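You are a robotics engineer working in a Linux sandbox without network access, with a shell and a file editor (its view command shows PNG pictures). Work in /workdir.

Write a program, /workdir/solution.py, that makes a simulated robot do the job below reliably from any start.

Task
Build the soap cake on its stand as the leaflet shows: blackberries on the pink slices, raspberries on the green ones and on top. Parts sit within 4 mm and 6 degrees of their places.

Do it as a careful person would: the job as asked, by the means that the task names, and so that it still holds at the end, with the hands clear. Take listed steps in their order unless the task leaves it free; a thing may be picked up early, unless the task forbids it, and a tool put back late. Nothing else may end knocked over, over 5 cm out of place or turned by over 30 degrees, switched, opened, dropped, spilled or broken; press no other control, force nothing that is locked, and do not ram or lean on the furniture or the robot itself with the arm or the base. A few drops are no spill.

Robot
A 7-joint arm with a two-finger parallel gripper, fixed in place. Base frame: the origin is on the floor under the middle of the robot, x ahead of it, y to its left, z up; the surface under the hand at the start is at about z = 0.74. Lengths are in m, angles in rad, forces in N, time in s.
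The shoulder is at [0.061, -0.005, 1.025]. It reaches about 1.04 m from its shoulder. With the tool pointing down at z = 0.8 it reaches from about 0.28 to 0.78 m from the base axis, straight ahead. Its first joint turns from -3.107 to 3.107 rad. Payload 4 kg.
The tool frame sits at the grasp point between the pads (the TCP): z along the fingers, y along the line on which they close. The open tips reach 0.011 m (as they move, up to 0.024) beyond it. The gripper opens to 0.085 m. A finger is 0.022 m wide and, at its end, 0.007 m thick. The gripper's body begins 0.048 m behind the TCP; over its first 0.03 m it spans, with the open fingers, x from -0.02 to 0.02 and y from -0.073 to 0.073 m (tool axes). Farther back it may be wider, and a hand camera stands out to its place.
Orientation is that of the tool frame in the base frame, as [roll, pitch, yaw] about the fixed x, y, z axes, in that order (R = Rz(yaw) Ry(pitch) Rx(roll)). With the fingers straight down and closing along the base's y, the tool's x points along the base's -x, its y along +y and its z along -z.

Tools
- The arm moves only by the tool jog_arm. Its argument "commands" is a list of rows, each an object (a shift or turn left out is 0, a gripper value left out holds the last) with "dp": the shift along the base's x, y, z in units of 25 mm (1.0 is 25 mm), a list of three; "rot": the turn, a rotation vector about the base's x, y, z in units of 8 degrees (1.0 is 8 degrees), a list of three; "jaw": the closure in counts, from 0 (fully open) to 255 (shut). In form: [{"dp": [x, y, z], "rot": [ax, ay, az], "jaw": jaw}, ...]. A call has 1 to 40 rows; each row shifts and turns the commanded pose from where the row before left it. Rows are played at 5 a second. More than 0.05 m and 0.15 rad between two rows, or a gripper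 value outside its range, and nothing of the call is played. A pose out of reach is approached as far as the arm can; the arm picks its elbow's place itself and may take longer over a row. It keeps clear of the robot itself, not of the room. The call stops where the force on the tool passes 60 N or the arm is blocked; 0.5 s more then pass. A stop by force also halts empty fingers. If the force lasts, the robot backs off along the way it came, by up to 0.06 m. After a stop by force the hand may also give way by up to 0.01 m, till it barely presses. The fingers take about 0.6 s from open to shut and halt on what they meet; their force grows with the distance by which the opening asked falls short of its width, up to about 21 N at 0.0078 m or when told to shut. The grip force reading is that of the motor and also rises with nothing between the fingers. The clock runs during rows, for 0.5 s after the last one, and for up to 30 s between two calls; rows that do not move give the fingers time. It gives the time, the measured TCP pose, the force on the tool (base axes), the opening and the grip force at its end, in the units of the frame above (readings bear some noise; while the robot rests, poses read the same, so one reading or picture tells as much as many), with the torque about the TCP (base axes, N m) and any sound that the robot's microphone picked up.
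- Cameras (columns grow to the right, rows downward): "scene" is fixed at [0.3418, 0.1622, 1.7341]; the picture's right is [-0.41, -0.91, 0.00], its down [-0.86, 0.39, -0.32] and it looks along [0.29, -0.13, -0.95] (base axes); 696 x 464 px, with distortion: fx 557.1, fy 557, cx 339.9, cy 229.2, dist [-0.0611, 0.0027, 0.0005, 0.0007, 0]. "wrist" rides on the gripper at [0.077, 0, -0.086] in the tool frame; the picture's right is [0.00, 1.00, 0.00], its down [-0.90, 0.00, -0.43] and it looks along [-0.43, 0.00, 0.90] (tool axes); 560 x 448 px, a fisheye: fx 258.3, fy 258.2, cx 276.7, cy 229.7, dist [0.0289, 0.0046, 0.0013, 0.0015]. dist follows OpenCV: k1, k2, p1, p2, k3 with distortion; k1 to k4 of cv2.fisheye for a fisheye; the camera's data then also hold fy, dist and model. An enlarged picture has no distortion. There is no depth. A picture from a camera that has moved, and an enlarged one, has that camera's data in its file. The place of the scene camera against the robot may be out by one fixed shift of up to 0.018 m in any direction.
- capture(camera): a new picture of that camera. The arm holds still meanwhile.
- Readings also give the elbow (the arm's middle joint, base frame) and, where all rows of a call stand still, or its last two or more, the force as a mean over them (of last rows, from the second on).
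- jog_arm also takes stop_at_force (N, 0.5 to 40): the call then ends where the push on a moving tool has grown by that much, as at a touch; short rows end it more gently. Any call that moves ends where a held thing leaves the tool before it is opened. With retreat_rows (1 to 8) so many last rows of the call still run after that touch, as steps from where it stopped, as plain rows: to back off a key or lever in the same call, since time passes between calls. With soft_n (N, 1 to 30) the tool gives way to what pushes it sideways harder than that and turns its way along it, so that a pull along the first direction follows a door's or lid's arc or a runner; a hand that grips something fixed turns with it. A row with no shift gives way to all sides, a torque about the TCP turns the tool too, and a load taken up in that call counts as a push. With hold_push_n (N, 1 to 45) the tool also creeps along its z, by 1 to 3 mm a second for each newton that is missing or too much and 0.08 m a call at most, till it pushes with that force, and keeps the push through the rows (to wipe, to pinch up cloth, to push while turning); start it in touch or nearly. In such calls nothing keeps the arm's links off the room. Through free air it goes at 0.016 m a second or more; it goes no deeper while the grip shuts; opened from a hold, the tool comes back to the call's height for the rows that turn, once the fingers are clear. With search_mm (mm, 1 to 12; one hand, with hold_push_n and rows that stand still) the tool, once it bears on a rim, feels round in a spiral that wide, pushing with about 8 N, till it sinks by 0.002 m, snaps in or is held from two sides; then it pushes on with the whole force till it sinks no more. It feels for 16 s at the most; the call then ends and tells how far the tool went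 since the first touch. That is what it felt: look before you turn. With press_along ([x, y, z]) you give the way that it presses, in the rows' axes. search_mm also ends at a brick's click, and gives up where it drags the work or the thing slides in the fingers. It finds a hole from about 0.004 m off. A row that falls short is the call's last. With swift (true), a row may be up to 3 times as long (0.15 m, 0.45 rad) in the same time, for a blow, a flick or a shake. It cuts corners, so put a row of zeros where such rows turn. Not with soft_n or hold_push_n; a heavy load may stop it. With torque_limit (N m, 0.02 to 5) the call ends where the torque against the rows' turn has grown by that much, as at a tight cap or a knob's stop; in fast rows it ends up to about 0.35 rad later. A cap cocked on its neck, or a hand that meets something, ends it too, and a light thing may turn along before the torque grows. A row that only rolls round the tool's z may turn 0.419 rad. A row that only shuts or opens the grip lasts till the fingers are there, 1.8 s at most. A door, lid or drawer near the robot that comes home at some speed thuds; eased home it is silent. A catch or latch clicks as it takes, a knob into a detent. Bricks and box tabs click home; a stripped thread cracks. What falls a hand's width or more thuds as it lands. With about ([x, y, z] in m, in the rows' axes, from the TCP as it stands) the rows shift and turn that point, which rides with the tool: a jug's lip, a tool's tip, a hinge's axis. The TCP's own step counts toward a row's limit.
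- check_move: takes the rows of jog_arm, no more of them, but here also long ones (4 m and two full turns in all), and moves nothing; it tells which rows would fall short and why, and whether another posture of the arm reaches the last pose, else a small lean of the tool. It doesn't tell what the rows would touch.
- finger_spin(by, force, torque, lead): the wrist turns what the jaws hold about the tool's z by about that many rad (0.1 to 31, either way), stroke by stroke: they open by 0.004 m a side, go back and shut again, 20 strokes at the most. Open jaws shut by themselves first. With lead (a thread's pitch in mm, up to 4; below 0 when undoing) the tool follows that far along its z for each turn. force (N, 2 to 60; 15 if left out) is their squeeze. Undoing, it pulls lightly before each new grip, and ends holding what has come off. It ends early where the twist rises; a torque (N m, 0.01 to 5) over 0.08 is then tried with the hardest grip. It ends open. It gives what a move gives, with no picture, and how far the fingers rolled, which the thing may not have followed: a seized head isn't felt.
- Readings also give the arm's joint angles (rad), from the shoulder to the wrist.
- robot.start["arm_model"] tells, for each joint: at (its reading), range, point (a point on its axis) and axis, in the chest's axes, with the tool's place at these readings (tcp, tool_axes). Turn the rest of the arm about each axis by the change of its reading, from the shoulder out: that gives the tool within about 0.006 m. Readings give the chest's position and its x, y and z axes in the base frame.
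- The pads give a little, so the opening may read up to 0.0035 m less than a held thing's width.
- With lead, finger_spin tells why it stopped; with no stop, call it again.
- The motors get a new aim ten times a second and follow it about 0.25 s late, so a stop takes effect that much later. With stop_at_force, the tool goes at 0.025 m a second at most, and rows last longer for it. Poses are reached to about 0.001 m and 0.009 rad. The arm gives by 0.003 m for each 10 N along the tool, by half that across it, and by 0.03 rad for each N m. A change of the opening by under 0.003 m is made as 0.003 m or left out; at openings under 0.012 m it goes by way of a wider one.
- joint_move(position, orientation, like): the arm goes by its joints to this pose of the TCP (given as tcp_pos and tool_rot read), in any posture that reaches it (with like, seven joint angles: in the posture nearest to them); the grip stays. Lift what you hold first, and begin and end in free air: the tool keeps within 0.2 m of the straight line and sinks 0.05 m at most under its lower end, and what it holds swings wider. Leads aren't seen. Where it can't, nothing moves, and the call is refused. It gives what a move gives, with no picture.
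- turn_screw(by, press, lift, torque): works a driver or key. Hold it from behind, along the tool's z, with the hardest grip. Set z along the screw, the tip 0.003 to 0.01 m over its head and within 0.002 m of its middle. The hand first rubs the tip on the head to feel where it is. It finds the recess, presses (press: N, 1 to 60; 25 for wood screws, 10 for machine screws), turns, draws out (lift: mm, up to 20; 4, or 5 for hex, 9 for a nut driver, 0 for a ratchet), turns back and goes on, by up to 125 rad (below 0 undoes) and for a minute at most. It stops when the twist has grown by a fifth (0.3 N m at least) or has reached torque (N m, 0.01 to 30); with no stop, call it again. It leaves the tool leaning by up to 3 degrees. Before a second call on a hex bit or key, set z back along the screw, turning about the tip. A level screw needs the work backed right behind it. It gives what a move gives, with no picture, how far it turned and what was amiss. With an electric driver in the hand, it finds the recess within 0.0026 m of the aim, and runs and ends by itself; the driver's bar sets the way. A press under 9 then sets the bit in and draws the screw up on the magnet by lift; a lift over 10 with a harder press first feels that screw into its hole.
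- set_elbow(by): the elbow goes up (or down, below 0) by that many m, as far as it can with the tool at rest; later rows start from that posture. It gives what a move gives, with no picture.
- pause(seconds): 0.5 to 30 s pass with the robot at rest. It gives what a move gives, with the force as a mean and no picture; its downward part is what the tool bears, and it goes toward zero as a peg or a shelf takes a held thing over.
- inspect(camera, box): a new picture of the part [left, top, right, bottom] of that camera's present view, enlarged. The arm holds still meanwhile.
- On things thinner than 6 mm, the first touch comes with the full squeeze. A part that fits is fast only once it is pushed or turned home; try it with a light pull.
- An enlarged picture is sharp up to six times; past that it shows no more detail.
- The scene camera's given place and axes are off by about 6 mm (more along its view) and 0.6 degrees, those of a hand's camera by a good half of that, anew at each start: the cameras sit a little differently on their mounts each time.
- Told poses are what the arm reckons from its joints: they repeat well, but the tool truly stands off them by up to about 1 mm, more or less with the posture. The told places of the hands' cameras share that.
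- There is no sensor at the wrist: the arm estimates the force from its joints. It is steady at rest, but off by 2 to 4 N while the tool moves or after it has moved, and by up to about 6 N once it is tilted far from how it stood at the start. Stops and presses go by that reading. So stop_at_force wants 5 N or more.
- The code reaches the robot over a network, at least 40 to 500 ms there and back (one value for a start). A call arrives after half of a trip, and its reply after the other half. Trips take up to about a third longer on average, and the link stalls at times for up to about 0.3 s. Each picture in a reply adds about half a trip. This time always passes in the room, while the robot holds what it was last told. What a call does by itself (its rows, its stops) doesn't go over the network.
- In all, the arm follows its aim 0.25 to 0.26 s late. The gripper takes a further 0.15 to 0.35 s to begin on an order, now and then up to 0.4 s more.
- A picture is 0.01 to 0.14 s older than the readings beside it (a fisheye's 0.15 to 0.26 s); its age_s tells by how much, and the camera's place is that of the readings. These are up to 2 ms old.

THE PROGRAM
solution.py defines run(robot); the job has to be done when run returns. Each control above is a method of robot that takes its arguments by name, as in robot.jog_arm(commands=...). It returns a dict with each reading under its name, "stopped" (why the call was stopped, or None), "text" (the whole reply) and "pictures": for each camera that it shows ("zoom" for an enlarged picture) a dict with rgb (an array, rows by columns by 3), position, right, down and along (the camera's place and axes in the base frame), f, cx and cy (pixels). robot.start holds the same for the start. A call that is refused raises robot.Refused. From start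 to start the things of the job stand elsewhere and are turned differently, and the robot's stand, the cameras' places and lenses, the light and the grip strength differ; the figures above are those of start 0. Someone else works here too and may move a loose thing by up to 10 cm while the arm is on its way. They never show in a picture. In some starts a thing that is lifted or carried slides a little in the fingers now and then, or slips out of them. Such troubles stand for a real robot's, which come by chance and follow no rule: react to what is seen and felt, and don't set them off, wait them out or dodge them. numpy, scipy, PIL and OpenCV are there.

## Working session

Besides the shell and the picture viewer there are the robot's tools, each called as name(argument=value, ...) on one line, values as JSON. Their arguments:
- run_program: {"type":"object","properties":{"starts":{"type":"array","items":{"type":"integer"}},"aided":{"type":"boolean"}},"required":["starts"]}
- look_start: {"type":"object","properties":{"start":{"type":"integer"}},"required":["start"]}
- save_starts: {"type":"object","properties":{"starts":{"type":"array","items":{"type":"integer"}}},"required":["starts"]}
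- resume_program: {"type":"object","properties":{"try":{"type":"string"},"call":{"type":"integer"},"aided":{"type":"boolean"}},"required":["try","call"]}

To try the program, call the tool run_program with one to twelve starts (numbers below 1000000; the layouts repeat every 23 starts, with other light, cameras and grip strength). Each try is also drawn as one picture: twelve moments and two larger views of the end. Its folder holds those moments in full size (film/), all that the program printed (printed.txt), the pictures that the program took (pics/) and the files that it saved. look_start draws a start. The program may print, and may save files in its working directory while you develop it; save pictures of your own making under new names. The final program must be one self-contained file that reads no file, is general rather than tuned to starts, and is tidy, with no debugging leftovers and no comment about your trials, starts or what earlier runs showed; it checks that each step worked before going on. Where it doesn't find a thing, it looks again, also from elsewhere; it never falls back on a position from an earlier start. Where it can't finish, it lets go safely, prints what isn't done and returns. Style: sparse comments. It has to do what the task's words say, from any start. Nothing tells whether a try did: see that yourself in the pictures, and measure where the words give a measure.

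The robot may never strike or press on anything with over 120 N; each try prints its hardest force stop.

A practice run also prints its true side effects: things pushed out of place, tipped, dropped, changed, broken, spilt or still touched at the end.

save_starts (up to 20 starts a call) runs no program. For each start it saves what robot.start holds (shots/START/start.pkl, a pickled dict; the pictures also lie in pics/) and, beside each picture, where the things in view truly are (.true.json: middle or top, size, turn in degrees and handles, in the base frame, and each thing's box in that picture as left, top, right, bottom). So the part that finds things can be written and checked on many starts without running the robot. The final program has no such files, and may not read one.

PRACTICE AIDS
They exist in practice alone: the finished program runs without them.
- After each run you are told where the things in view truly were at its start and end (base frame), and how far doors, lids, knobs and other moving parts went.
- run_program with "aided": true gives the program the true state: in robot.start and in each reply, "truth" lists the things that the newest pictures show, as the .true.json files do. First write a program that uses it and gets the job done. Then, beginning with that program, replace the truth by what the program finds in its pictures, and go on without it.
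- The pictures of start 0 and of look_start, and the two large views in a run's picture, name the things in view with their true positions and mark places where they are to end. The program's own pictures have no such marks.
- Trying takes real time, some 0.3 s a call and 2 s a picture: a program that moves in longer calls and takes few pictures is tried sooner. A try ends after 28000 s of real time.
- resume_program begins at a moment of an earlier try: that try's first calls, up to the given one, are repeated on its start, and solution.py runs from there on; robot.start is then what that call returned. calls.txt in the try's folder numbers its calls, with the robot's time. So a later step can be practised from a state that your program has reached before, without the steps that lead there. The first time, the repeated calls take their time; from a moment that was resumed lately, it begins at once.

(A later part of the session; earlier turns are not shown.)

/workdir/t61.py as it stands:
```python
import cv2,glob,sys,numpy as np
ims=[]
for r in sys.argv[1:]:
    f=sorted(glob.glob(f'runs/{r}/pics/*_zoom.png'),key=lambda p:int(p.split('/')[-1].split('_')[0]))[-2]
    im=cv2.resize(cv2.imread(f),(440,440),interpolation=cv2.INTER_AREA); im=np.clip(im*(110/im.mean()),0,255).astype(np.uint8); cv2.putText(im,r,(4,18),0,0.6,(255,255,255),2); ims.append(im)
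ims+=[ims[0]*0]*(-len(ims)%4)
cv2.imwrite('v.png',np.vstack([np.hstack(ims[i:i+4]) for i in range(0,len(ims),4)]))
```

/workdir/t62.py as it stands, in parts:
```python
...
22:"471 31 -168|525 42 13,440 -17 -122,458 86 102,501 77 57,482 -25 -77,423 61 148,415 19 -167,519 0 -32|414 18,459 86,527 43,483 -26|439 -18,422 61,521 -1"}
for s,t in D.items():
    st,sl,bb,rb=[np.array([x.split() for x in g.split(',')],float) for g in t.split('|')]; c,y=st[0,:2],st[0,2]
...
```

View /workdir/v.png

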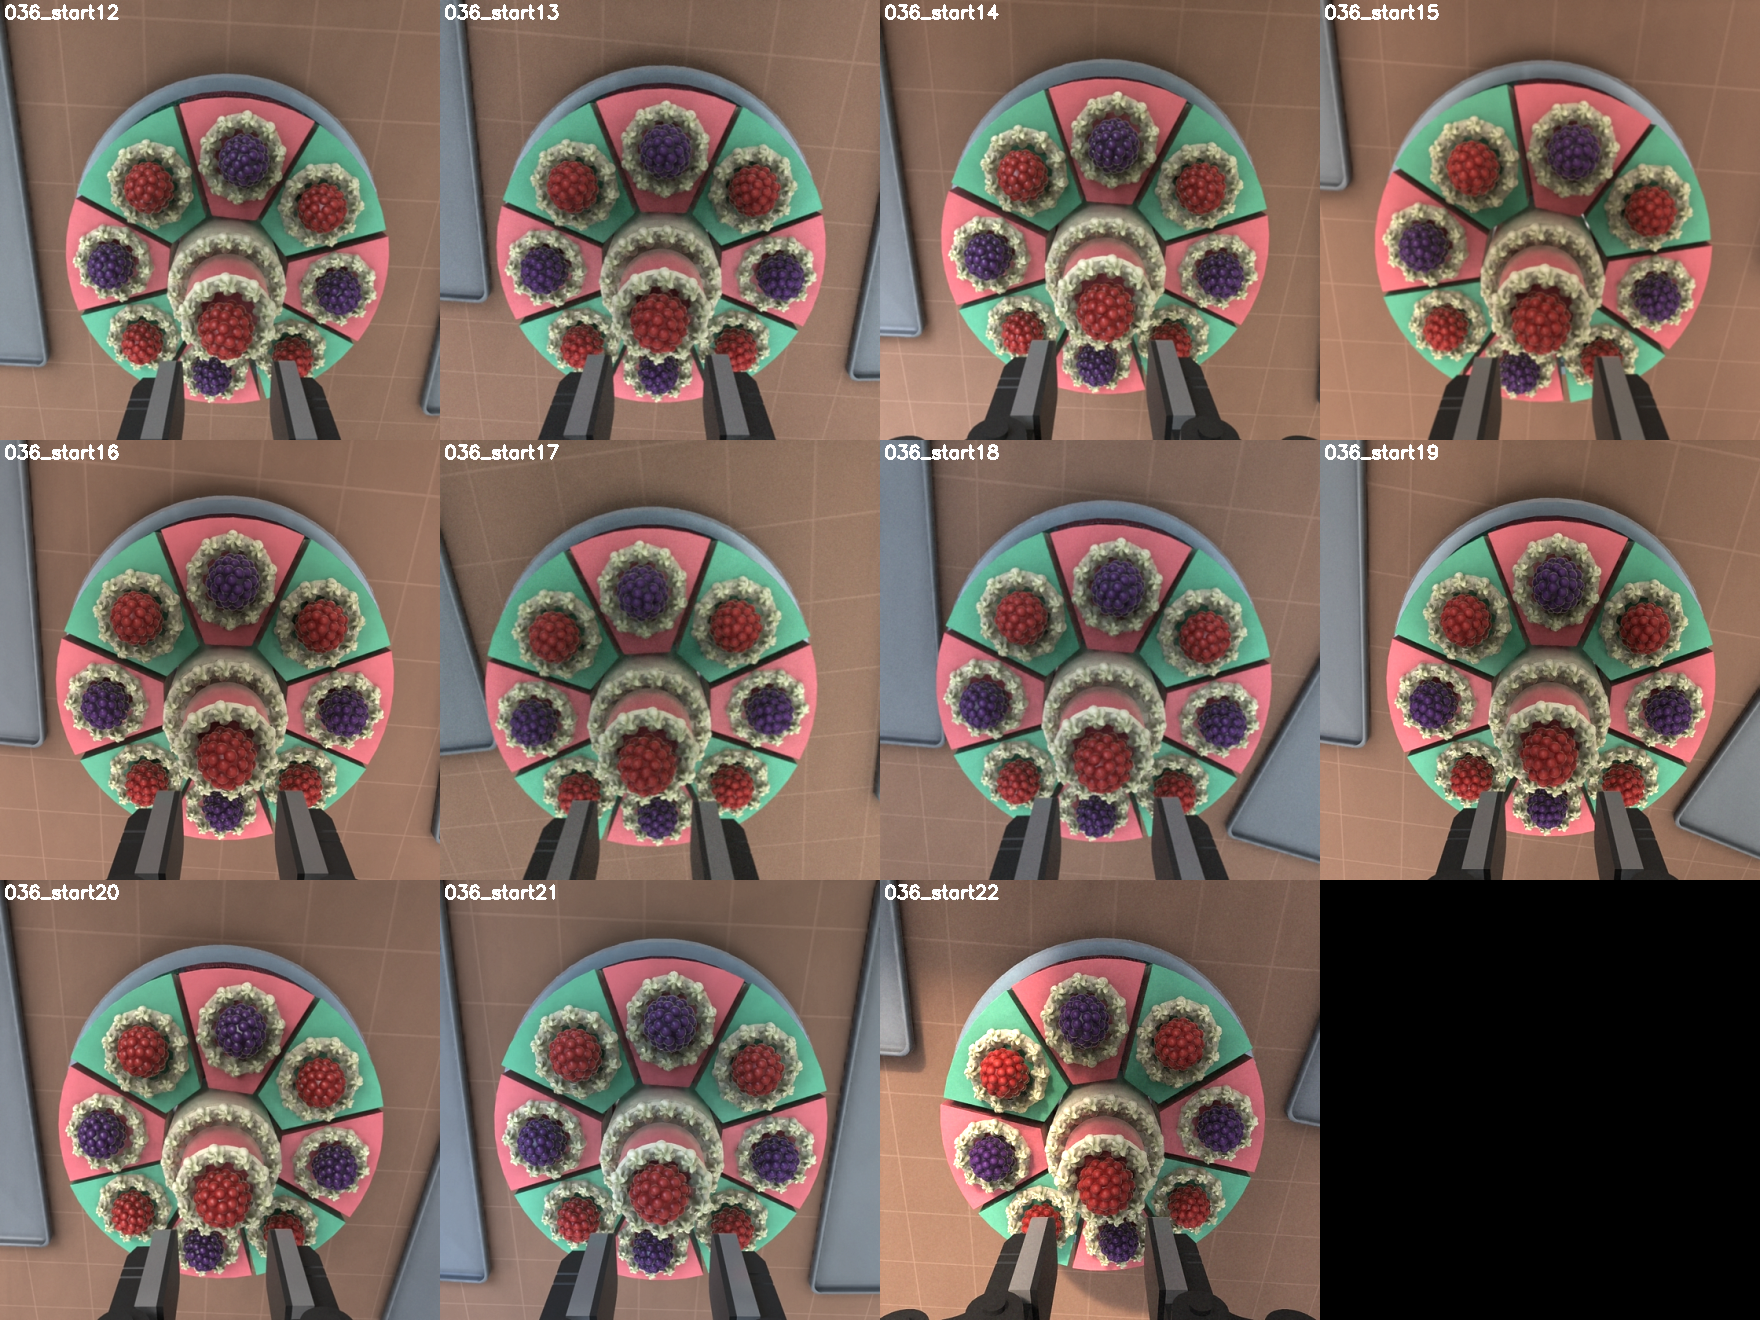

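run_program(starts=[932,933,934,935,936,937,938,939,940,941,942,2317])

```text
start 932: the program ran to its end; ended at 794 s after 450 calls; force stops 0; side effects: none; picture: runs/037_start932/film.png
truly, at the start (base frame, m): cake stand middle [0.583, 0.027, 0.766], turned -94.0 degrees; pink cake slice middle [0.515, 0.321, 0.771], turned 89.0 degrees; soap blackberry middle [0.706, 0.346, 0.754], turned -91.0 degrees; green cake slice middle [0.612, 0.32, 0.771], turned 89.0 degrees; big soap raspberry middle [0.705, 0.246, 0.754], turned -91.0 degrees; pink cake slice middle [0.49, -0.301, 0.771], turned -87.0 degrees; soap blackberry middle [0.705, 0.296, 0.754], turned -91.0 degrees; green cake slice middle [0.581, -0.198, 0.771], turned 93.0 degrees; big soap raspberry middle [0.704, 0.196, 0.754], turned -91.0 degrees; pink cake slice middle [0.587, -0.295, 0.771], turned -87.0 degrees; soap blackberry middle [0.673, -0.166, 0.754], turned -87.0 degrees; green cake slice middle [0.485, -0.203, 0.771], turned 93.0 degrees; big soap raspberry middle [0.679, -0.266, 0.754], turned -87.0 degrees; pink cake slice middle [0.611, 0.223, 0.771], turned -91.0 degrees; soap blackberry middle [0.676, -0.216, 0.754], turned -87.0 degrees; green cake slice middle [0.514, 0.224, 0.771], turned -91.0 degrees
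truly, at the end (base frame, m): cake stand middle [0.583, 0.027, 0.766], turned -94.0 degrees; pink cake slice middle [0.586, 0.084, 0.813], turned 86.0 degrees; soap blackberry middle [0.525, 0.031, 0.844], turned -156.0 degrees; green cake slice middle [0.546, 0.069, 0.813], turned 131.0 degrees; big soap raspberry middle [0.544, 0.07, 0.844], turned 85.0 degrees; pink cake slice middle [0.638, 0.024, 0.813], turned -3.0 degrees; soap blackberry middle [0.579, -0.029, 0.844], turned 179.0 degrees; green cake slice middle [0.626, 0.065, 0.813], turned 41.0 degrees; big soap raspberry middle [0.621, -0.016, 0.844], turned 151.0 degrees; pink cake slice middle [0.527, 0.031, 0.813], turned 177.0 degrees; soap blackberry middle [0.64, 0.023, 0.844], turned -21.0 degrees; green cake slice middle [0.621, -0.015, 0.813], turned -49.0 degrees; big soap raspberry middle [0.626, 0.065, 0.844], turned -27.0 degrees; pink cake slice middle [0.579, -0.028, 0.813], turned -94.0 degrees; soap blackberry middle [0.587, 0.084, 0.844], turned 35.0 degrees; green cake slice middle [0.541, -0.01, 0.813], turned -139.0 degrees
Looking again: the pink slice is not where it was.
The cake is built.

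start 933: the program ran to its end; ended at 760 s after 415 calls; force stops 0; side effects: none; picture: runs/037_start933/film.png
truly, at the start (base frame, m): cake stand middle [0.55, 0.039, 0.766], turned -87.0 degrees; pink cake slice middle [0.533, 0.318, 0.771], turned 90.0 degrees; soap blackberry middle [0.723, 0.344, 0.754], turned -90.0 degrees; green cake slice middle [0.63, 0.318, 0.771], turned 90.0 degrees; big soap raspberry middle [0.723, 0.244, 0.754], turned -90.0 degrees; pink cake slice middle [0.5, -0.271, 0.771], turned -85.0 degrees; soap blackberry middle [0.723, 0.294, 0.754], turned -90.0 degrees; green cake slice middle [0.588, -0.165, 0.771], turned 95.0 degrees; big soap raspberry middle [0.723, 0.194, 0.754], turned -90.0 degrees; pink cake slice middle [0.597, -0.263, 0.771], turned -85.0 degrees; soap blackberry middle [0.678, -0.131, 0.754], turned -85.0 degrees; green cake slice middle [0.491, -0.174, 0.771], turned 95.0 degrees; big soap raspberry middle [0.687, -0.23, 0.754], turned -85.0 degrees; pink cake slice middle [0.63, 0.22, 0.771], turned -90.0 degrees; soap blackberry middle [0.683, -0.181, 0.754], turned -85.0 degrees; green cake slice middle [0.533, 0.22, 0.771], turned -90.0 degrees
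truly, at the end (base frame, m): cake stand middle [0.55, 0.039, 0.766], turned -87.0 degrees; pink cake slice middle [0.547, 0.095, 0.813], turned 92.0 degrees; soap blackberry middle [0.493, 0.036, 0.844], turned -149.0 degrees; green cake slice middle [0.591, 0.001, 0.813], turned -42.0 degrees; big soap raspberry middle [0.512, -0.003, 0.844], turned -44.0 degrees; pink cake slice middle [0.493, 0.036, 0.813], turned -177.0 degrees; soap blackberry middle [0.553, -0.018, 0.844], turned -176.0 degrees; green cake slice middle [0.587, 0.081, 0.813], turned 47.0 degrees; big soap raspberry middle [0.508, 0.077, 0.844], turned -22.0 degrees; pink cake slice middle [0.552, -0.017, 0.813], turned -87.0 degrees; soap blackberry middle [0.608, 0.042, 0.844], turned -27.0 degrees; green cake slice middle [0.508, 0.077, 0.813], turned 138.0 degrees; big soap raspberry middle [0.589, 0.082, 0.844], turned -123.0 degrees; pink cake slice middle [0.606, 0.041, 0.813], turned 3.0 degrees; soap blackberry middle [0.547, 0.097, 0.844], turned 40.0 degrees; green cake slice middle [0.512, -0.002, 0.813], turned -132.0 degrees
The cake is built.

start 934: the program ran to its end; ended at 931 s after 455 calls; force stops 0; side effects: none; picture: runs/037_start934/film.png
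truly, at the start (base frame, m): cake stand middle [0.581, 0.021, 0.766], turned -92.0 degrees; pink cake slice middle [0.534, 0.314, 0.771], turned 90.0 degrees; soap blackberry middle [0.724, 0.34, 0.754], turned -90.0 degrees; green cake slice middle [0.631, 0.314, 0.771], turned 90.0 degrees; big soap raspberry middle [0.724, 0.24, 0.754], turned -90.0 degrees; pink cake slice middle [0.508, -0.312, 0.771], turned -79.0 degrees; soap blackberry middle [0.724, 0.29, 0.754], turned -90.0 degrees; green cake slice middle [0.584, -0.197, 0.771], turned 101.0 degrees; big soap raspberry middle [0.724, 0.19, 0.754], turned -90.0 degrees; pink cake slice middle [0.603, -0.293, 0.771], turned -79.0 degrees; soap blackberry middle [0.67, -0.153, 0.754], turned -79.0 degrees; green cake slice middle [0.489, -0.216, 0.771], turned 101.0 degrees; big soap raspberry middle [0.69, -0.252, 0.754], turned -79.0 degrees; pink cake slice middle [0.631, 0.216, 0.771], turned -90.0 degrees; soap blackberry middle [0.68, -0.203, 0.754], turned -79.0 degrees; green cake slice middle [0.534, 0.216, 0.771], turned -90.0 degrees
truly, at the end (base frame, m): cake stand middle [0.581, 0.021, 0.766], turned -92.0 degrees; pink cake slice middle [0.583, 0.077, 0.813], turned 88.0 degrees; soap blackberry middle [0.523, 0.022, 0.844], turned -135.0 degrees; green cake slice middle [0.542, 0.062, 0.813], turned 133.0 degrees; big soap raspberry middle [0.541, 0.064, 0.844], turned -159.0 degrees; pink cake slice middle [0.525, 0.023, 0.813], turned 179.0 degrees; soap blackberry middle [0.579, -0.037, 0.844], turned -78.0 degrees; green cake slice middle [0.623, 0.06, 0.813], turned 43.0 degrees; big soap raspberry middle [0.621, -0.02, 0.844], turned -166.0 degrees; pink cake slice middle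 [0.637, 0.019, 0.813], turned -1.0 degrees; soap blackberry middle [0.637, 0.02, 0.844], turned -1.0 degrees; green cake slice middle [0.54, -0.017, 0.813], turned -137.0 degrees; big soap raspberry middle [0.624, 0.061, 0.844], turned -6.0 degrees; pink cake slice middle [0.579, -0.035, 0.813], turned -92.0 degrees; soap blackberry middle [0.583, 0.078, 0.844], turned 51.0 degrees; green cake slice middle [0.62, -0.02, 0.813], turned -47.0 degrees
The cake is built.

start 935: the program ran to its end; ended at 947 s after 493 calls; force stops 0; side effects: none; picture: runs/037_start935/film.png
truly, at the start (base frame, m): cake stand middle [0.469, 0.031, 0.766], turned -100.0 degrees; pink cake slice middle [0.534, 0.314, 0.771], turned 90.0 degrees; soap blackberry middle [0.724, 0.34, 0.754], turned -90.0 degrees; green cake slice middle [0.631, 0.314, 0.771], turned 90.0 degrees; big soap raspberry middle [0.724, 0.24, 0.754], turned -90.0 degrees; pink cake slice middle [0.509, -0.281, 0.771], turned -86.0 degrees; soap blackberry middle [0.724, 0.29, 0.754], turned -90.0 degrees; green cake slice middle [0.598, -0.177, 0.771], turned 94.0 degrees; big soap raspberry middle [0.724, 0.19, 0.754], turned -90.0 degrees; pink cake slice middle [0.605, -0.274, 0.771], turned -86.0 degrees; soap blackberry middle [0.689, -0.144, 0.754], turned -86.0 degrees; green cake slice middle [0.502, -0.184, 0.771], turned 94.0 degrees; big soap raspberry middle [0.696, -0.244, 0.754], turned -86.0 degrees; pink cake slice middle [0.631, 0.216, 0.771], turned -90.0 degrees; soap blackberry middle [0.693, -0.194, 0.754], turned -86.0 degrees; green cake slice middle [0.534, 0.216, 0.771], turned -90.0 degrees
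truly, at the end (base frame, m): cake stand middle [0.469, 0.031, 0.766], turned -100.0 degrees; pink cake slice middle [0.478, 0.087, 0.813], turned 81.0 degrees; soap blackberry middle [0.414, 0.041, 0.844], turned 19.0 degrees; green cake slice middle [0.424, -0.002, 0.813], turned -145.0 degrees; big soap raspberry middle [0.436, 0.078, 0.844], turned -24.0 degrees; pink cake slice middle [0.414, 0.04, 0.813], turned 170.0 degrees; soap blackberry middle [0.46, -0.024, 0.844], turned -170.0 degrees; green cake slice middle [0.514, 0.063, 0.813], turned 36.0 degrees; big soap raspberry middle [0.502, -0.015, 0.844], turned -176.0 degrees; pink cake slice middle [0.46, -0.024, 0.813], turned -99.0 degrees; soap blackberry middle [0.525, 0.021, 0.844], turned 1.0 degrees; green cake slice middle [0.436, 0.077, 0.813], turned 125.0 degrees; big soap raspberry middle [0.516, 0.064, 0.844], turned 34.0 degrees; pink cake slice middle [0.524, 0.022, 0.813], turned -10.0 degrees; soap blackberry middle [0.479, 0.088, 0.844], turned 71.0 degrees; green cake slice middle [0.502, -0.014, 0.813], turned -55.0 degrees
Looking again: the raspberry is not where it was.
The cake is built.

start 936: the program ran to its end; ended at 835 s after 476 calls; force stops 0; side effects: none; picture: runs/037_start936/film.png
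truly, at the start (base frame, m): cake stand middle [0.55, 0.042, 0.766], turned -87.0 degrees; pink cake slice middle [0.529, 0.324, 0.771], turned 89.0 degrees; soap blackberry middle [0.72, 0.345, 0.754], turned -91.0 degrees; green cake slice middle [0.626, 0.321, 0.771], turned 89.0 degrees; big soap raspberry middle [0.718, 0.245, 0.754], turned -91.0 degrees; pink cake slice middle [0.489, -0.287, 0.771], turned -80.0 degrees; soap blackberry middle [0.719, 0.295, 0.754], turned -91.0 degrees; green cake slice middle [0.569, -0.174, 0.771], turned 100.0 degrees; big soap raspberry middle [0.716, 0.195, 0.754], turned -91.0 degrees; pink cake slice middle [0.585, -0.27, 0.771], turned -80.0 degrees; soap blackberry middle [0.656, -0.133, 0.754], turned -80.0 degrees; green cake slice middle [0.473, -0.19, 0.771], turned 100.0 degrees; big soap raspberry middle [0.673, -0.232, 0.754], turned -80.0 degrees; pink cake slice middle [0.624, 0.224, 0.771], turned -91.0 degrees; soap blackberry middle [0.664, -0.182, 0.754], turned -80.0 degrees; green cake slice middle [0.527, 0.226, 0.771], turned -91.0 degrees
truly, at the end (base frame, m): cake stand middle [0.55, 0.042, 0.766], turned -87.0 degrees; pink cake slice middle [0.547, 0.099, 0.813], turned 92.0 degrees; soap blackberry middle [0.493, 0.041, 0.844], turned -148.0 degrees; green cake slice middle [0.512, 0.001, 0.813], turned -132.0 degrees; big soap raspberry middle [0.511, 0.001, 0.844], turned -44.0 degrees; pink cake slice middle [0.606, 0.045, 0.813], turned 3.0 degrees; soap blackberry middle [0.554, -0.015, 0.844], turned -174.0 degrees; green cake slice middle [0.588, 0.084, 0.813], turned 47.0 degrees; big soap raspberry middle [0.507, 0.082, 0.844], turned -166.0 degrees; pink cake slice middle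 [0.553, -0.013, 0.813], turned -87.0 degrees; soap blackberry middle [0.606, 0.046, 0.844], turned -23.0 degrees; green cake slice middle [0.509, 0.08, 0.813], turned 138.0 degrees; big soap raspberry middle [0.589, 0.085, 0.844], turned -140.0 degrees; pink cake slice middle [0.494, 0.04, 0.813], turned -177.0 degrees; soap blackberry middle [0.547, 0.099, 0.844], turned 50.0 degrees; green cake slice middle [0.591, 0.005, 0.813], turned -42.0 degrees
Looking again: the pink slice slipped out of the fingers.
Looking again: the pink slice is not where it was.
The cake is built.

start 937: the program ran to its end; ended at 995 s after 594 calls; force stops 0; side effects: none; picture: runs/037_start937/film.png
truly, at the start (base frame, m): cake stand middle [0.53, -0.061, 0.766], turned -4.0 degrees; pink cake slice middle [0.534, 0.214, 0.771], turned 90.0 degrees; soap blackberry middle [0.724, 0.24, 0.754], turned -90.0 degrees; green cake slice middle [0.631, 0.214, 0.771], turned 90.0 degrees; big soap raspberry middle [0.724, 0.14, 0.754], turned -90.0 degrees; pink cake slice middle [0.452, -0.379, 0.771], turned -90.0 degrees; soap blackberry middle [0.724, 0.19, 0.754], turned -90.0 degrees; green cake slice middle [0.55, -0.282, 0.771], turned 90.0 degrees; big soap raspberry middle [0.724, 0.09, 0.754], turned -90.0 degrees; pink cake slice middle [0.549, -0.379, 0.771], turned -90.0 degrees; soap blackberry middle [0.643, -0.256, 0.754], turned -90.0 degrees; green cake slice middle [0.453, -0.281, 0.771], turned 90.0 degrees; big soap raspberry middle [0.642, -0.356, 0.754], turned -90.0 degrees; pink cake slice middle [0.631, 0.116, 0.771], turned -90.0 degrees; soap blackberry middle [0.643, -0.306, 0.754], turned -90.0 degrees; green cake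 slice middle [0.534, 0.116, 0.771], turned -90.0 degrees
truly, at the end (base frame, m): cake stand middle [0.53, -0.061, 0.766], turned -4.0 degrees; pink cake slice middle [0.534, -0.007, 0.813], turned 86.0 degrees; soap blackberry middle [0.472, -0.058, 0.844], turned -130.0 degrees; green cake slice middle [0.573, -0.024, 0.813], turned 42.0 degrees; big soap raspberry middle [0.573, -0.024, 0.844], turned 147.0 degrees; pink cake slice middle [0.474, -0.057, 0.813], turned 176.0 degrees; soap blackberry middle [0.534, -0.006, 0.844], turned -158.0 degrees; green cake slice middle [0.493, -0.019, 0.813], turned 132.0 degrees; big soap raspberry middle [0.569, -0.105, 0.844], turned -174.0 degrees; pink cake slice middle [0.526, -0.117, 0.813], turned -94.0 degrees; soap blackberry middle [0.587, -0.065, 0.844], turned -22.0 degrees; green cake slice middle [0.488, -0.098, 0.813], turned -138.0 degrees; big soap raspberry middle [0.486, -0.099, 0.844], turned -164.0 degrees; pink cake slice middle [0.586, -0.065, 0.813], turned -4.0 degrees; soap blackberry middle [0.526, -0.119, 0.844], turned -29.0 degrees; green cake slice middle [0.567, -0.104, 0.813], turned -49.0 degrees
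Looking again: the pink slice slipped out of the fingers.
Looking again: the blackberry is not where it was.
The cake is built.

start 938: the program ran to its end; ended at 779 s after 454 calls; force stops 0; side effects: none; picture: runs/037_start938/film.png
truly, at the start (base frame, m): cake stand middle [0.557, 0.048, 0.766], turned -90.0 degrees; pink cake slice middle [0.534, 0.314, 0.771], turned 90.0 degrees; soap blackberry middle [0.724, 0.34, 0.754], turned -90.0 degrees; green cake slice middle [0.631, 0.314, 0.771], turned 90.0 degrees; big soap raspberry middle [0.724, 0.24, 0.754], turned -90.0 degrees; pink cake slice middle [0.438, -0.228, 0.771], turned -103.0 degrees; soap blackberry middle [0.724, 0.29, 0.754], turned -90.0 degrees; green cake slice middle [0.555, -0.156, 0.771], turned 77.0 degrees; big soap raspberry middle [0.724, 0.19, 0.754], turned -90.0 degrees; pink cake slice middle [0.532, -0.25, 0.771], turned -103.0 degrees; soap blackberry middle [0.652, -0.152, 0.754], turned -103.0 degrees; green cake slice middle [0.461, -0.133, 0.771], turned 77.0 degrees; big soap raspberry middle [0.628, -0.249, 0.754], turned -103.0 degrees; pink cake slice middle [0.631, 0.216, 0.771], turned -90.0 degrees; soap blackberry middle [0.64, -0.2, 0.754], turned -103.0 degrees; green cake slice middle [0.534, 0.216, 0.771], turned -90.0 degrees
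truly, at the end (base frame, m): cake stand middle [0.557, 0.048, 0.766], turned -90.0 degrees; pink cake slice middle [0.556, 0.104, 0.813], turned 91.0 degrees; soap blackberry middle [0.5, 0.048, 0.844], turned -151.0 degrees; green cake slice middle [0.516, 0.088, 0.813], turned 135.0 degrees; big soap raspberry middle [0.516, 0.007, 0.844], turned -48.0 degrees; pink cake slice middle [0.5, 0.048, 0.813], turned -179.0 degrees; soap blackberry middle [0.557, -0.009, 0.844], turned -176.0 degrees; green cake slice middle [0.597, 0.088, 0.813], turned 46.0 degrees; big soap raspberry middle [0.515, 0.088, 0.844], turned -166.0 degrees; pink cake slice middle [0.613, 0.048, 0.813], turned 1.0 degrees; soap blackberry middle [0.556, 0.105, 0.844], turned 42.0 degrees; green cake slice middle [0.597, 0.009, 0.813], turned -45.0 degrees; big soap raspberry middle [0.598, 0.09, 0.844], turned -20.0 degrees; pink cake slice middle [0.557, -0.007, 0.813], turned -90.0 degrees; soap blackberry middle [0.615, 0.048, 0.844], turned -63.0 degrees; green cake slice middle [0.517, 0.008, 0.813], turned -135.0 degrees
The cake is built.

start 939: the program ran to its end; ended at 885 s after 489 calls; force stops 0; side effects: none; picture: runs/037_start939/film.png
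truly, at the start (base frame, m): cake stand middle [0.571, 0.084, 0.766], turned -83.0 degrees; pink cake slice middle [0.534, 0.364, 0.771], turned 90.0 degrees; soap blackberry middle [0.724, 0.39, 0.754], turned -90.0 degrees; green cake slice middle [0.631, 0.364, 0.771], turned 90.0 degrees; big soap raspberry middle [0.724, 0.29, 0.754], turned -90.0 degrees; pink cake slice middle [0.463, -0.2, 0.771], turned -105.0 degrees; soap blackberry middle [0.724, 0.34, 0.754], turned -90.0 degrees; green cake slice middle [0.582, -0.131, 0.771], turned 75.0 degrees; big soap raspberry middle [0.724, 0.24, 0.754], turned -90.0 degrees; pink cake slice middle [0.557, -0.225, 0.771], turned -105.0 degrees; soap blackberry middle [0.679, -0.129, 0.754], turned -105.0 degrees; green cake slice middle [0.488, -0.106, 0.771], turned 75.0 degrees; big soap raspberry middle [0.653, -0.226, 0.754], turned -105.0 degrees; pink cake slice middle [0.631, 0.266, 0.771], turned -90.0 degrees; soap blackberry middle [0.666, -0.178, 0.754], turned -105.0 degrees; green cake slice middle [0.534, 0.266, 0.771], turned -90.0 degrees
truly, at the end (base frame, m): cake stand middle [0.571, 0.084, 0.766], turned -83.0 degrees; pink cake slice middle [0.565, 0.139, 0.813], turned 97.0 degrees; soap blackberry middle [0.514, 0.076, 0.844], turned -126.0 degrees; green cake slice middle [0.536, 0.039, 0.813], turned -128.0 degrees; big soap raspberry middle [0.536, 0.038, 0.844], turned -40.0 degrees; pink cake slice middle [0.516, 0.077, 0.813], turned -172.0 degrees; soap blackberry middle [0.579, 0.028, 0.844], turned 139.0 degrees; green cake slice middle [0.606, 0.128, 0.813], turned 52.0 degrees; big soap raspberry middle [0.528, 0.118, 0.844], turned 163.0 degrees; pink cake slice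 middle [0.578, 0.028, 0.813], turned -82.0 degrees; soap blackberry middle [0.565, 0.14, 0.844], turned -100.0 degrees; green cake slice middle [0.528, 0.118, 0.813], turned 142.0 degrees; big soap raspberry middle [0.606, 0.129, 0.844], turned -120.0 degrees; pink cake slice middle [0.628, 0.09, 0.813], turned 7.0 degrees; soap blackberry middle [0.629, 0.091, 0.844], turned -35.0 degrees; green cake slice middle [0.616, 0.049, 0.813], turned -38.0 degrees
Looking again: the core is not where it was.
The cake is built.

start 940: the program ran to its end; ended at 834 s after 453 calls; force stops 0; side effects: none; picture: runs/037_start940/film.png
truly, at the start (base frame, m): cake stand middle [0.606, 0.027, 0.766], turned -96.0 degrees; pink cake slice middle [0.534, 0.314, 0.771], turned 90.0 degrees; soap blackberry middle [0.724, 0.34, 0.754], turned -90.0 degrees; green cake slice middle [0.631, 0.314, 0.771], turned 90.0 degrees; big soap raspberry middle [0.724, 0.24, 0.754], turned -90.0 degrees; pink cake slice middle [0.451, -0.284, 0.771], turned -92.0 degrees; soap blackberry middle [0.724, 0.29, 0.754], turned -90.0 degrees; green cake slice middle [0.552, -0.191, 0.771], turned 88.0 degrees; big soap raspberry middle [0.724, 0.19, 0.754], turned -90.0 degrees; pink cake slice middle [0.548, -0.289, 0.771], turned -92.0 degrees; soap blackberry middle [0.646, -0.169, 0.754], turned -92.0 degrees; green cake slice middle [0.455, -0.187, 0.771], turned 88.0 degrees; big soap raspberry middle [0.642, -0.269, 0.754], turned -92.0 degrees; pink cake slice middle [0.631, 0.216, 0.771], turned -90.0 degrees; soap blackberry middle [0.644, -0.219, 0.754], turned -92.0 degrees; green cake slice middle [0.534, 0.216, 0.771], turned -90.0 degrees
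truly, at the end (base frame, m): cake stand middle [0.606, 0.027, 0.766], turned -96.0 degrees; pink cake slice middle [0.612, 0.083, 0.813], turned 84.0 degrees; soap blackberry middle [0.601, -0.029, 0.844], turned -48.0 degrees; green cake slice middle [0.65, 0.063, 0.813], turned 39.0 degrees; big soap raspberry middle [0.651, 0.064, 0.844], turned -74.0 degrees; pink cake slice middle [0.55, 0.033, 0.813], turned 174.0 degrees; soap blackberry middle [0.663, 0.021, 0.844], turned -92.0 degrees; green cake slice middle [0.571, 0.071, 0.813], turned 129.0 degrees; big soap raspberry middle [0.56, -0.008, 0.844], turned 19.0 degrees; pink cake slice middle [0.661, 0.022, 0.813], turned -6.0 degrees; soap blackberry middle [0.549, 0.034, 0.844], turned -11.0 degrees; green cake slice middle [0.642, -0.017, 0.813], turned -51.0 degrees; big soap raspberry middle [0.644, -0.017, 0.844], turned -53.0 degrees; pink cake slice middle [0.601, -0.028, 0.813], turned -96.0 degrees; soap blackberry middle [0.612, 0.084, 0.844], turned 24.0 degrees; green cake slice middle [0.563, -0.008, 0.813], turned -141.0 degrees
The cake is built.

start 941: the program ran to its end; ended at 1126 s after 562 calls; force stops 0; side effects: none; picture: runs/037_start941/film.png
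truly, at the start (base frame, m): cake stand middle [0.599, 0.017, 0.766], turned -92.0 degrees; pink cake slice middle [0.5, 0.309, 0.771], turned 88.0 degrees; soap blackberry middle [0.691, 0.329, 0.754], turned -92.0 degrees; green cake slice middle [0.597, 0.306, 0.771], turned 88.0 degrees; big soap raspberry middle [0.687, 0.229, 0.754], turned -92.0 degrees; pink cake slice middle [0.5, -0.266, 0.771], turned -88.0 degrees; soap blackberry middle [0.689, 0.279, 0.754], turned -92.0 degrees; green cake slice middle [0.593, -0.164, 0.771], turned 92.0 degrees; big soap raspberry middle [0.685, 0.179, 0.754], turned -92.0 degrees; pink cake slice middle [0.597, -0.262, 0.771], turned -88.0 degrees; soap blackberry middle [0.685, -0.134, 0.754], turned -88.0 degrees; green cake slice middle [0.496, -0.168, 0.771], turned 92.0 degrees; big soap raspberry middle [0.689, -0.234, 0.754], turned -88.0 degrees; pink cake slice middle [0.593, 0.208, 0.771], turned -92.0 degrees; soap blackberry middle [0.687, -0.184, 0.754], turned -88.0 degrees; green cake slice middle [0.496, 0.212, 0.771], turned -92.0 degrees
truly, at the end (base frame, m): cake stand middle [0.599, 0.017, 0.766], turned -92.0 degrees; pink cake slice middle [0.601, 0.073, 0.813], turned 88.0 degrees; soap blackberry middle [0.656, 0.015, 0.844], turned -120.0 degrees; green cake slice middle [0.64, 0.057, 0.813], turned 43.0 degrees; big soap raspberry middle [0.642, 0.057, 0.844], turned -69.0 degrees; pink cake slice middle [0.544, 0.02, 0.813], turned 178.0 degrees; soap blackberry middle [0.541, 0.02, 0.844], turned 151.0 degrees; green cake slice middle [0.561, 0.059, 0.813], turned 133.0 degrees; big soap raspberry middle [0.638, -0.024, 0.844], turned -170.0 degrees; pink cake slice middle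 [0.598, -0.039, 0.813], turned -92.0 degrees; soap blackberry middle [0.602, 0.075, 0.844], turned 32.0 degrees; green cake slice middle [0.558, -0.021, 0.813], turned -137.0 degrees; big soap raspberry middle [0.56, 0.059, 0.844], turned 142.0 degrees; pink cake slice middle [0.656, 0.015, 0.813], turned -2.0 degrees; soap blackberry middle [0.598, -0.04, 0.844], turned 150.0 degrees; green cake slice middle [0.638, -0.024, 0.813], turned -47.0 degrees
Looking again: the raspberry slipped out of the fingers.
The cake is built.

start 942: the program ran to its end; ended at 693 s after 431 calls; force stops 0; side effects: none; picture: runs/037_start942/film.png
truly, at the start (base frame, m): cake stand middle [0.471, 0.031, 0.766], turned -168.0 degrees; pink cake slice middle [0.54, 0.316, 0.771], turned 90.0 degrees; soap blackberry middle [0.73, 0.341, 0.754], turned -90.0 degrees; green cake slice middle [0.637, 0.315, 0.771], turned 90.0 degrees; big soap raspberry middle [0.73, 0.241, 0.754], turned -90.0 degrees; pink cake slice middle [0.496, -0.259, 0.771], turned -97.0 degrees; soap blackberry middle [0.73, 0.291, 0.754], turned -90.0 degrees; green cake slice middle [0.604, -0.174, 0.771], turned 83.0 degrees; big soap raspberry middle [0.73, 0.191, 0.754], turned -90.0 degrees; pink cake slice middle [0.592, -0.27, 0.771], turned -97.0 degrees; green cake slice middle [0.508, -0.162, 0.771], turned 83.0 degrees; big soap raspberry middle [0.687, -0.258, 0.754], turned -97.0 degrees; pink cake slice middle [0.637, 0.218, 0.771], turned -90.0 degrees; soap blackberry middle [0.693, -0.208, 0.754], turned -97.0 degrees; green cake slice middle [0.54, 0.218, 0.771], turned -90.0 degrees; big soap raspberry middle [0.681, -0.308, 0.754], turned -97.0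 degrees
truly, at the end (base frame, m): cake stand middle [0.471, 0.031, 0.766], turned -168.0 degrees; pink cake slice middle [0.526, 0.043, 0.813], turned 12.0 degrees; soap blackberry middle [0.415, 0.018, 0.844], turned 121.0 degrees; green cake slice middle [0.441, -0.016, 0.813], turned -123.0 degrees; big soap raspberry middle [0.44, -0.017, 0.844], turned -53.0 degrees; pink cake slice middle [0.459, 0.085, 0.813], turned 101.0 degrees; soap blackberry middle [0.459, 0.086, 0.844], turned 173.0 degrees; green cake slice middle [0.502, 0.078, 0.813], turned 57.0 degrees; big soap raspberry middle [0.421, 0.061, 0.844], turned 130.0 degrees; pink cake slice middle [0.483, -0.024, 0.813], turned -78.0 degrees; soap blackberry middle [0.527, 0.042, 0.844], turned -161.0 degrees; green cake slice middle [0.423, 0.061, 0.813], turned 147.0 degrees; big soap raspberry middle [0.519, -0.001, 0.844], turned -83.0 degrees; pink cake slice middle [0.416, 0.019, 0.813], turned -169.0 degrees; soap blackberry middle [0.483, -0.026, 0.844], turned 33.0 degrees; green cake slice middle [0.518, 0.0, 0.813], turned -33.0 degrees
The cake is built.

start 2317: the program ran to its end; ended at 812 s after 435 calls; force stops 0; side effects: none; picture: runs/037_start2317/film.png
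truly, at the start (base frame, m): cake stand middle [0.53, -0.061, 0.766], turned -4.0 degrees; pink cake slice middle [0.534, 0.214, 0.771], turned 90.0 degrees; soap blackberry middle [0.724, 0.24, 0.754], turned -90.0 degrees; green cake slice middle [0.631, 0.214, 0.771], turned 90.0 degrees; big soap raspberry middle [0.724, 0.14, 0.754], turned -90.0 degrees; pink cake slice middle [0.452, -0.379, 0.771], turned -90.0 degrees; soap blackberry middle [0.724, 0.19, 0.754], turned -90.0 degrees; green cake slice middle [0.55, -0.282, 0.771], turned 90.0 degrees; big soap raspberry middle [0.724, 0.09, 0.754], turned -90.0 degrees; pink cake slice middle [0.549, -0.379, 0.771], turned -90.0 degrees; soap blackberry middle [0.643, -0.256, 0.754], turned -90.0 degrees; green cake slice middle [0.453, -0.281, 0.771], turned 90.0 degrees; big soap raspberry middle [0.642, -0.356, 0.754], turned -90.0 degrees; pink cake slice middle [0.631, 0.116, 0.771], turned -90.0 degrees; soap blackberry middle [0.642, -0.306, 0.754], turned -90.0 degrees; green cake slice middle [0.534, 0.116, 0.771], turned -90.0 degrees
truly, at the end (base frame, m): cake stand middle [0.53, -0.061, 0.766], turned -4.0 degrees; pink cake slice middle [0.534, -0.006, 0.813], turned 86.0 degrees; soap blackberry middle [0.473, -0.057, 0.844], turned -132.0 degrees; green cake slice middle [0.572, -0.025, 0.813], turned 41.0 degrees; big soap raspberry middle [0.573, -0.024, 0.844], turned 147.0 degrees; pink cake slice middle [0.586, -0.065, 0.813], turned -4.0 degrees; soap blackberry middle [0.534, -0.004, 0.844], turned 141.0 degrees; green cake slice middle [0.493, -0.019, 0.813], turned 131.0 degrees; big soap raspberry middle [0.569, -0.105, 0.844], turned 146.0 degrees; pink cake slice middle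 [0.474, -0.057, 0.813], turned 177.0 degrees; soap blackberry middle [0.588, -0.066, 0.844], turned 12.0 degrees; green cake slice middle [0.567, -0.104, 0.813], turned -49.0 degrees; big soap raspberry middle [0.487, -0.099, 0.844], turned -122.0 degrees; pink cake slice middle [0.526, -0.117, 0.813], turned -94.0 degrees; soap blackberry middle [0.526, -0.119, 0.844], turned -73.0 degrees; green cake slice middle [0.487, -0.098, 0.813], turned -139.0 degrees
The cake is built.
```

```bash
cd /workdir && python t61.py $(ls runs | grep ^037); python - <<'E'
s=open('t62.py').read()
a=s.index('D={'); b=s.index('for s,t in D.items()')
D='''D={
932:"583 27 -94|586 84 86,546 69 131,638 24 -3,626 65 41,527 31 177,621 -15 -49,579 -28 -94,541 -10 -139|525 31,579 -29,640 23,587 84|544 70,621 -16,626 65",
933:"550 39 -87|547 95 92,591 1 -42,493 36 -177,587 81 47,552 -17 -87,508 77 138,606 41 3,512 -2 -132|493 36,553 -18,608 42,547 97|512 -3,508 77,589 82",
934:"581 21 -92|583 77 88,542 62 133,525 23 179,623 60 43,637 19 -1,540 -17 -137,579 -35 -92,620 -20 -47|523 22,579 -37,637 20,583 78|541 64,621 -20,624 61",
935:"469 31 -100|478 87 81,424 -2 -145,414 40 170,514 63 36,460 -24 -99,436 77 125,524 22 -10,502 -14 -55|414 41,460 -24,525 21,479 88|436 78,502 -15,516 64",
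936:"550 42 -87|547 99 92,512 1 -132,606 45 3,588 84 47,553 -13 -87,509 80 138,494 40 -177,591 5 -42|493 41,554 -15,606 46,547 99|511 1,507 82,589 85",
937:"530 -61 -4|534 -7 86,573 -24 42,474 -57 176,493 -19 132,526 -117 -94,488 -98 -138,586 -65 -4,567 -104 -49|472 -58,534 -6,587 -65,526 -119|573 -24,569 -105,486 -99",
938:"557 48 -90|556 104 91,516 88 135,500 48 -179,597 88 46,613 48 1,597 9 -45,557 -7 -90,517 8 -135|500 48,557 -9,556 105,615 48|516 7,515 88,598 90",
939:"571 84 -83|565 139 97,536 39 -128,516 77 -172,606 128 52,578 28 -82,528 118 142,628 90 7,616 49 -38|514 76,579 28,565 140,629 91|536 38,528 118,606 129",
940:"606 27 -96|612 83 84,650 63 39,550 33 174,571 71 129,661 22 -6,642 -17 -51,601 -28 -96,563 -8 -141|601 -29,663 21,549 34,612 84|651 64,560 -8,644 -17",
941:"599 17 -92|601 73 88,640 57 43,544 20 178,561 59 133,598 -39 -92,558 -21 -137,656 15 -2,638 -24 -47|656 15,541 20,602 75,598 -40|642 57,638 -24,560 59",
942:"471 31 -168|526 43 12,441 -16 -123,459 85 101,502 78 57,483 -24 -78,423 61 147,416 19 -169,518 0 -33|415 18,459 86,527 42,483 -26|440 -17,421 61,519 -1",
2317:"530 -61 -4|534 -6 86,572 -25 41,586 -65 -4,493 -19 131,474 -57 177,567 -104 -49,526 -117 -94,487 -98 -139|473 -57,534 -4,588 -66,526 -119|573 -24,569 -105,487 -99"}
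'''
exec(s[:a]+D+s[b:])
E
cmp solution.py solution_036.py && echo same
```

```text
932 slices 1.5 mm 1 deg berries 1.5 mm pattern ok True
933 slices 1.1 mm 1 deg berries 0.9 mm pattern ok True
934 slices 1.3 mm 1 deg berries 1.5 mm pattern ok True
935 slices 1.2 mm 1 deg berries 1.6 mm pattern ok True
936 slices 1.1 mm 1 deg berries 2.0 mm pattern ok True
937 slices 1.9 mm 1 deg berries 2.1 mm pattern ok True
938 slices 1.5 mm 1 deg berries 1.6 mm pattern ok True
939 slices 1.6 mm 1 deg berries 2.4 mm pattern ok True
940 slices 1.1 mm 0 deg berries 2.1 mm pattern ok True
941 slices 1.8 mm 0 deg berries 1.5 mm pattern ok True
942 slices 1.1 mm 1 deg berries 2.3 mm pattern ok True
2317 slices 0.9 mm 1 deg berries 1.7 mm pattern ok True
same
```

View /workdir/v.png

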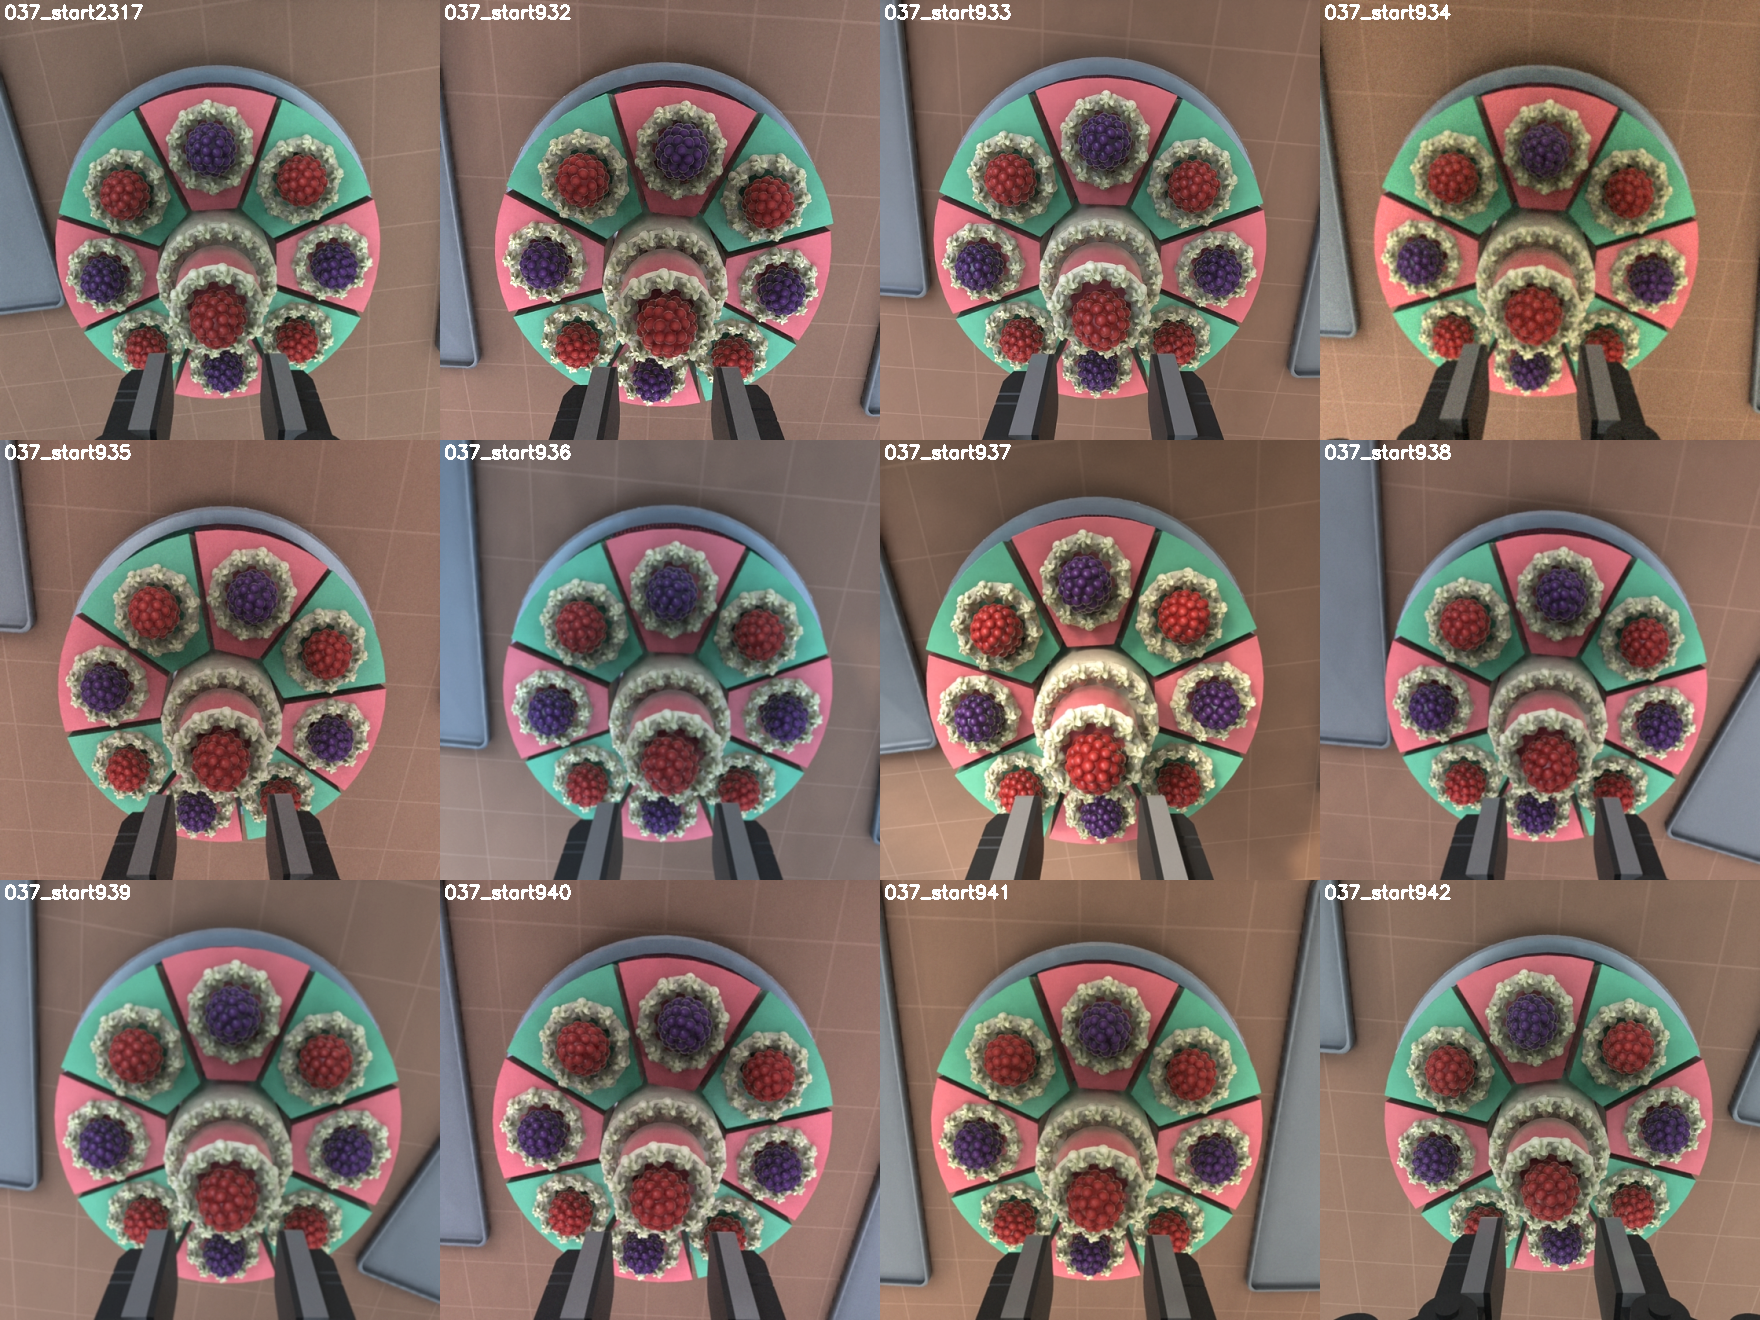

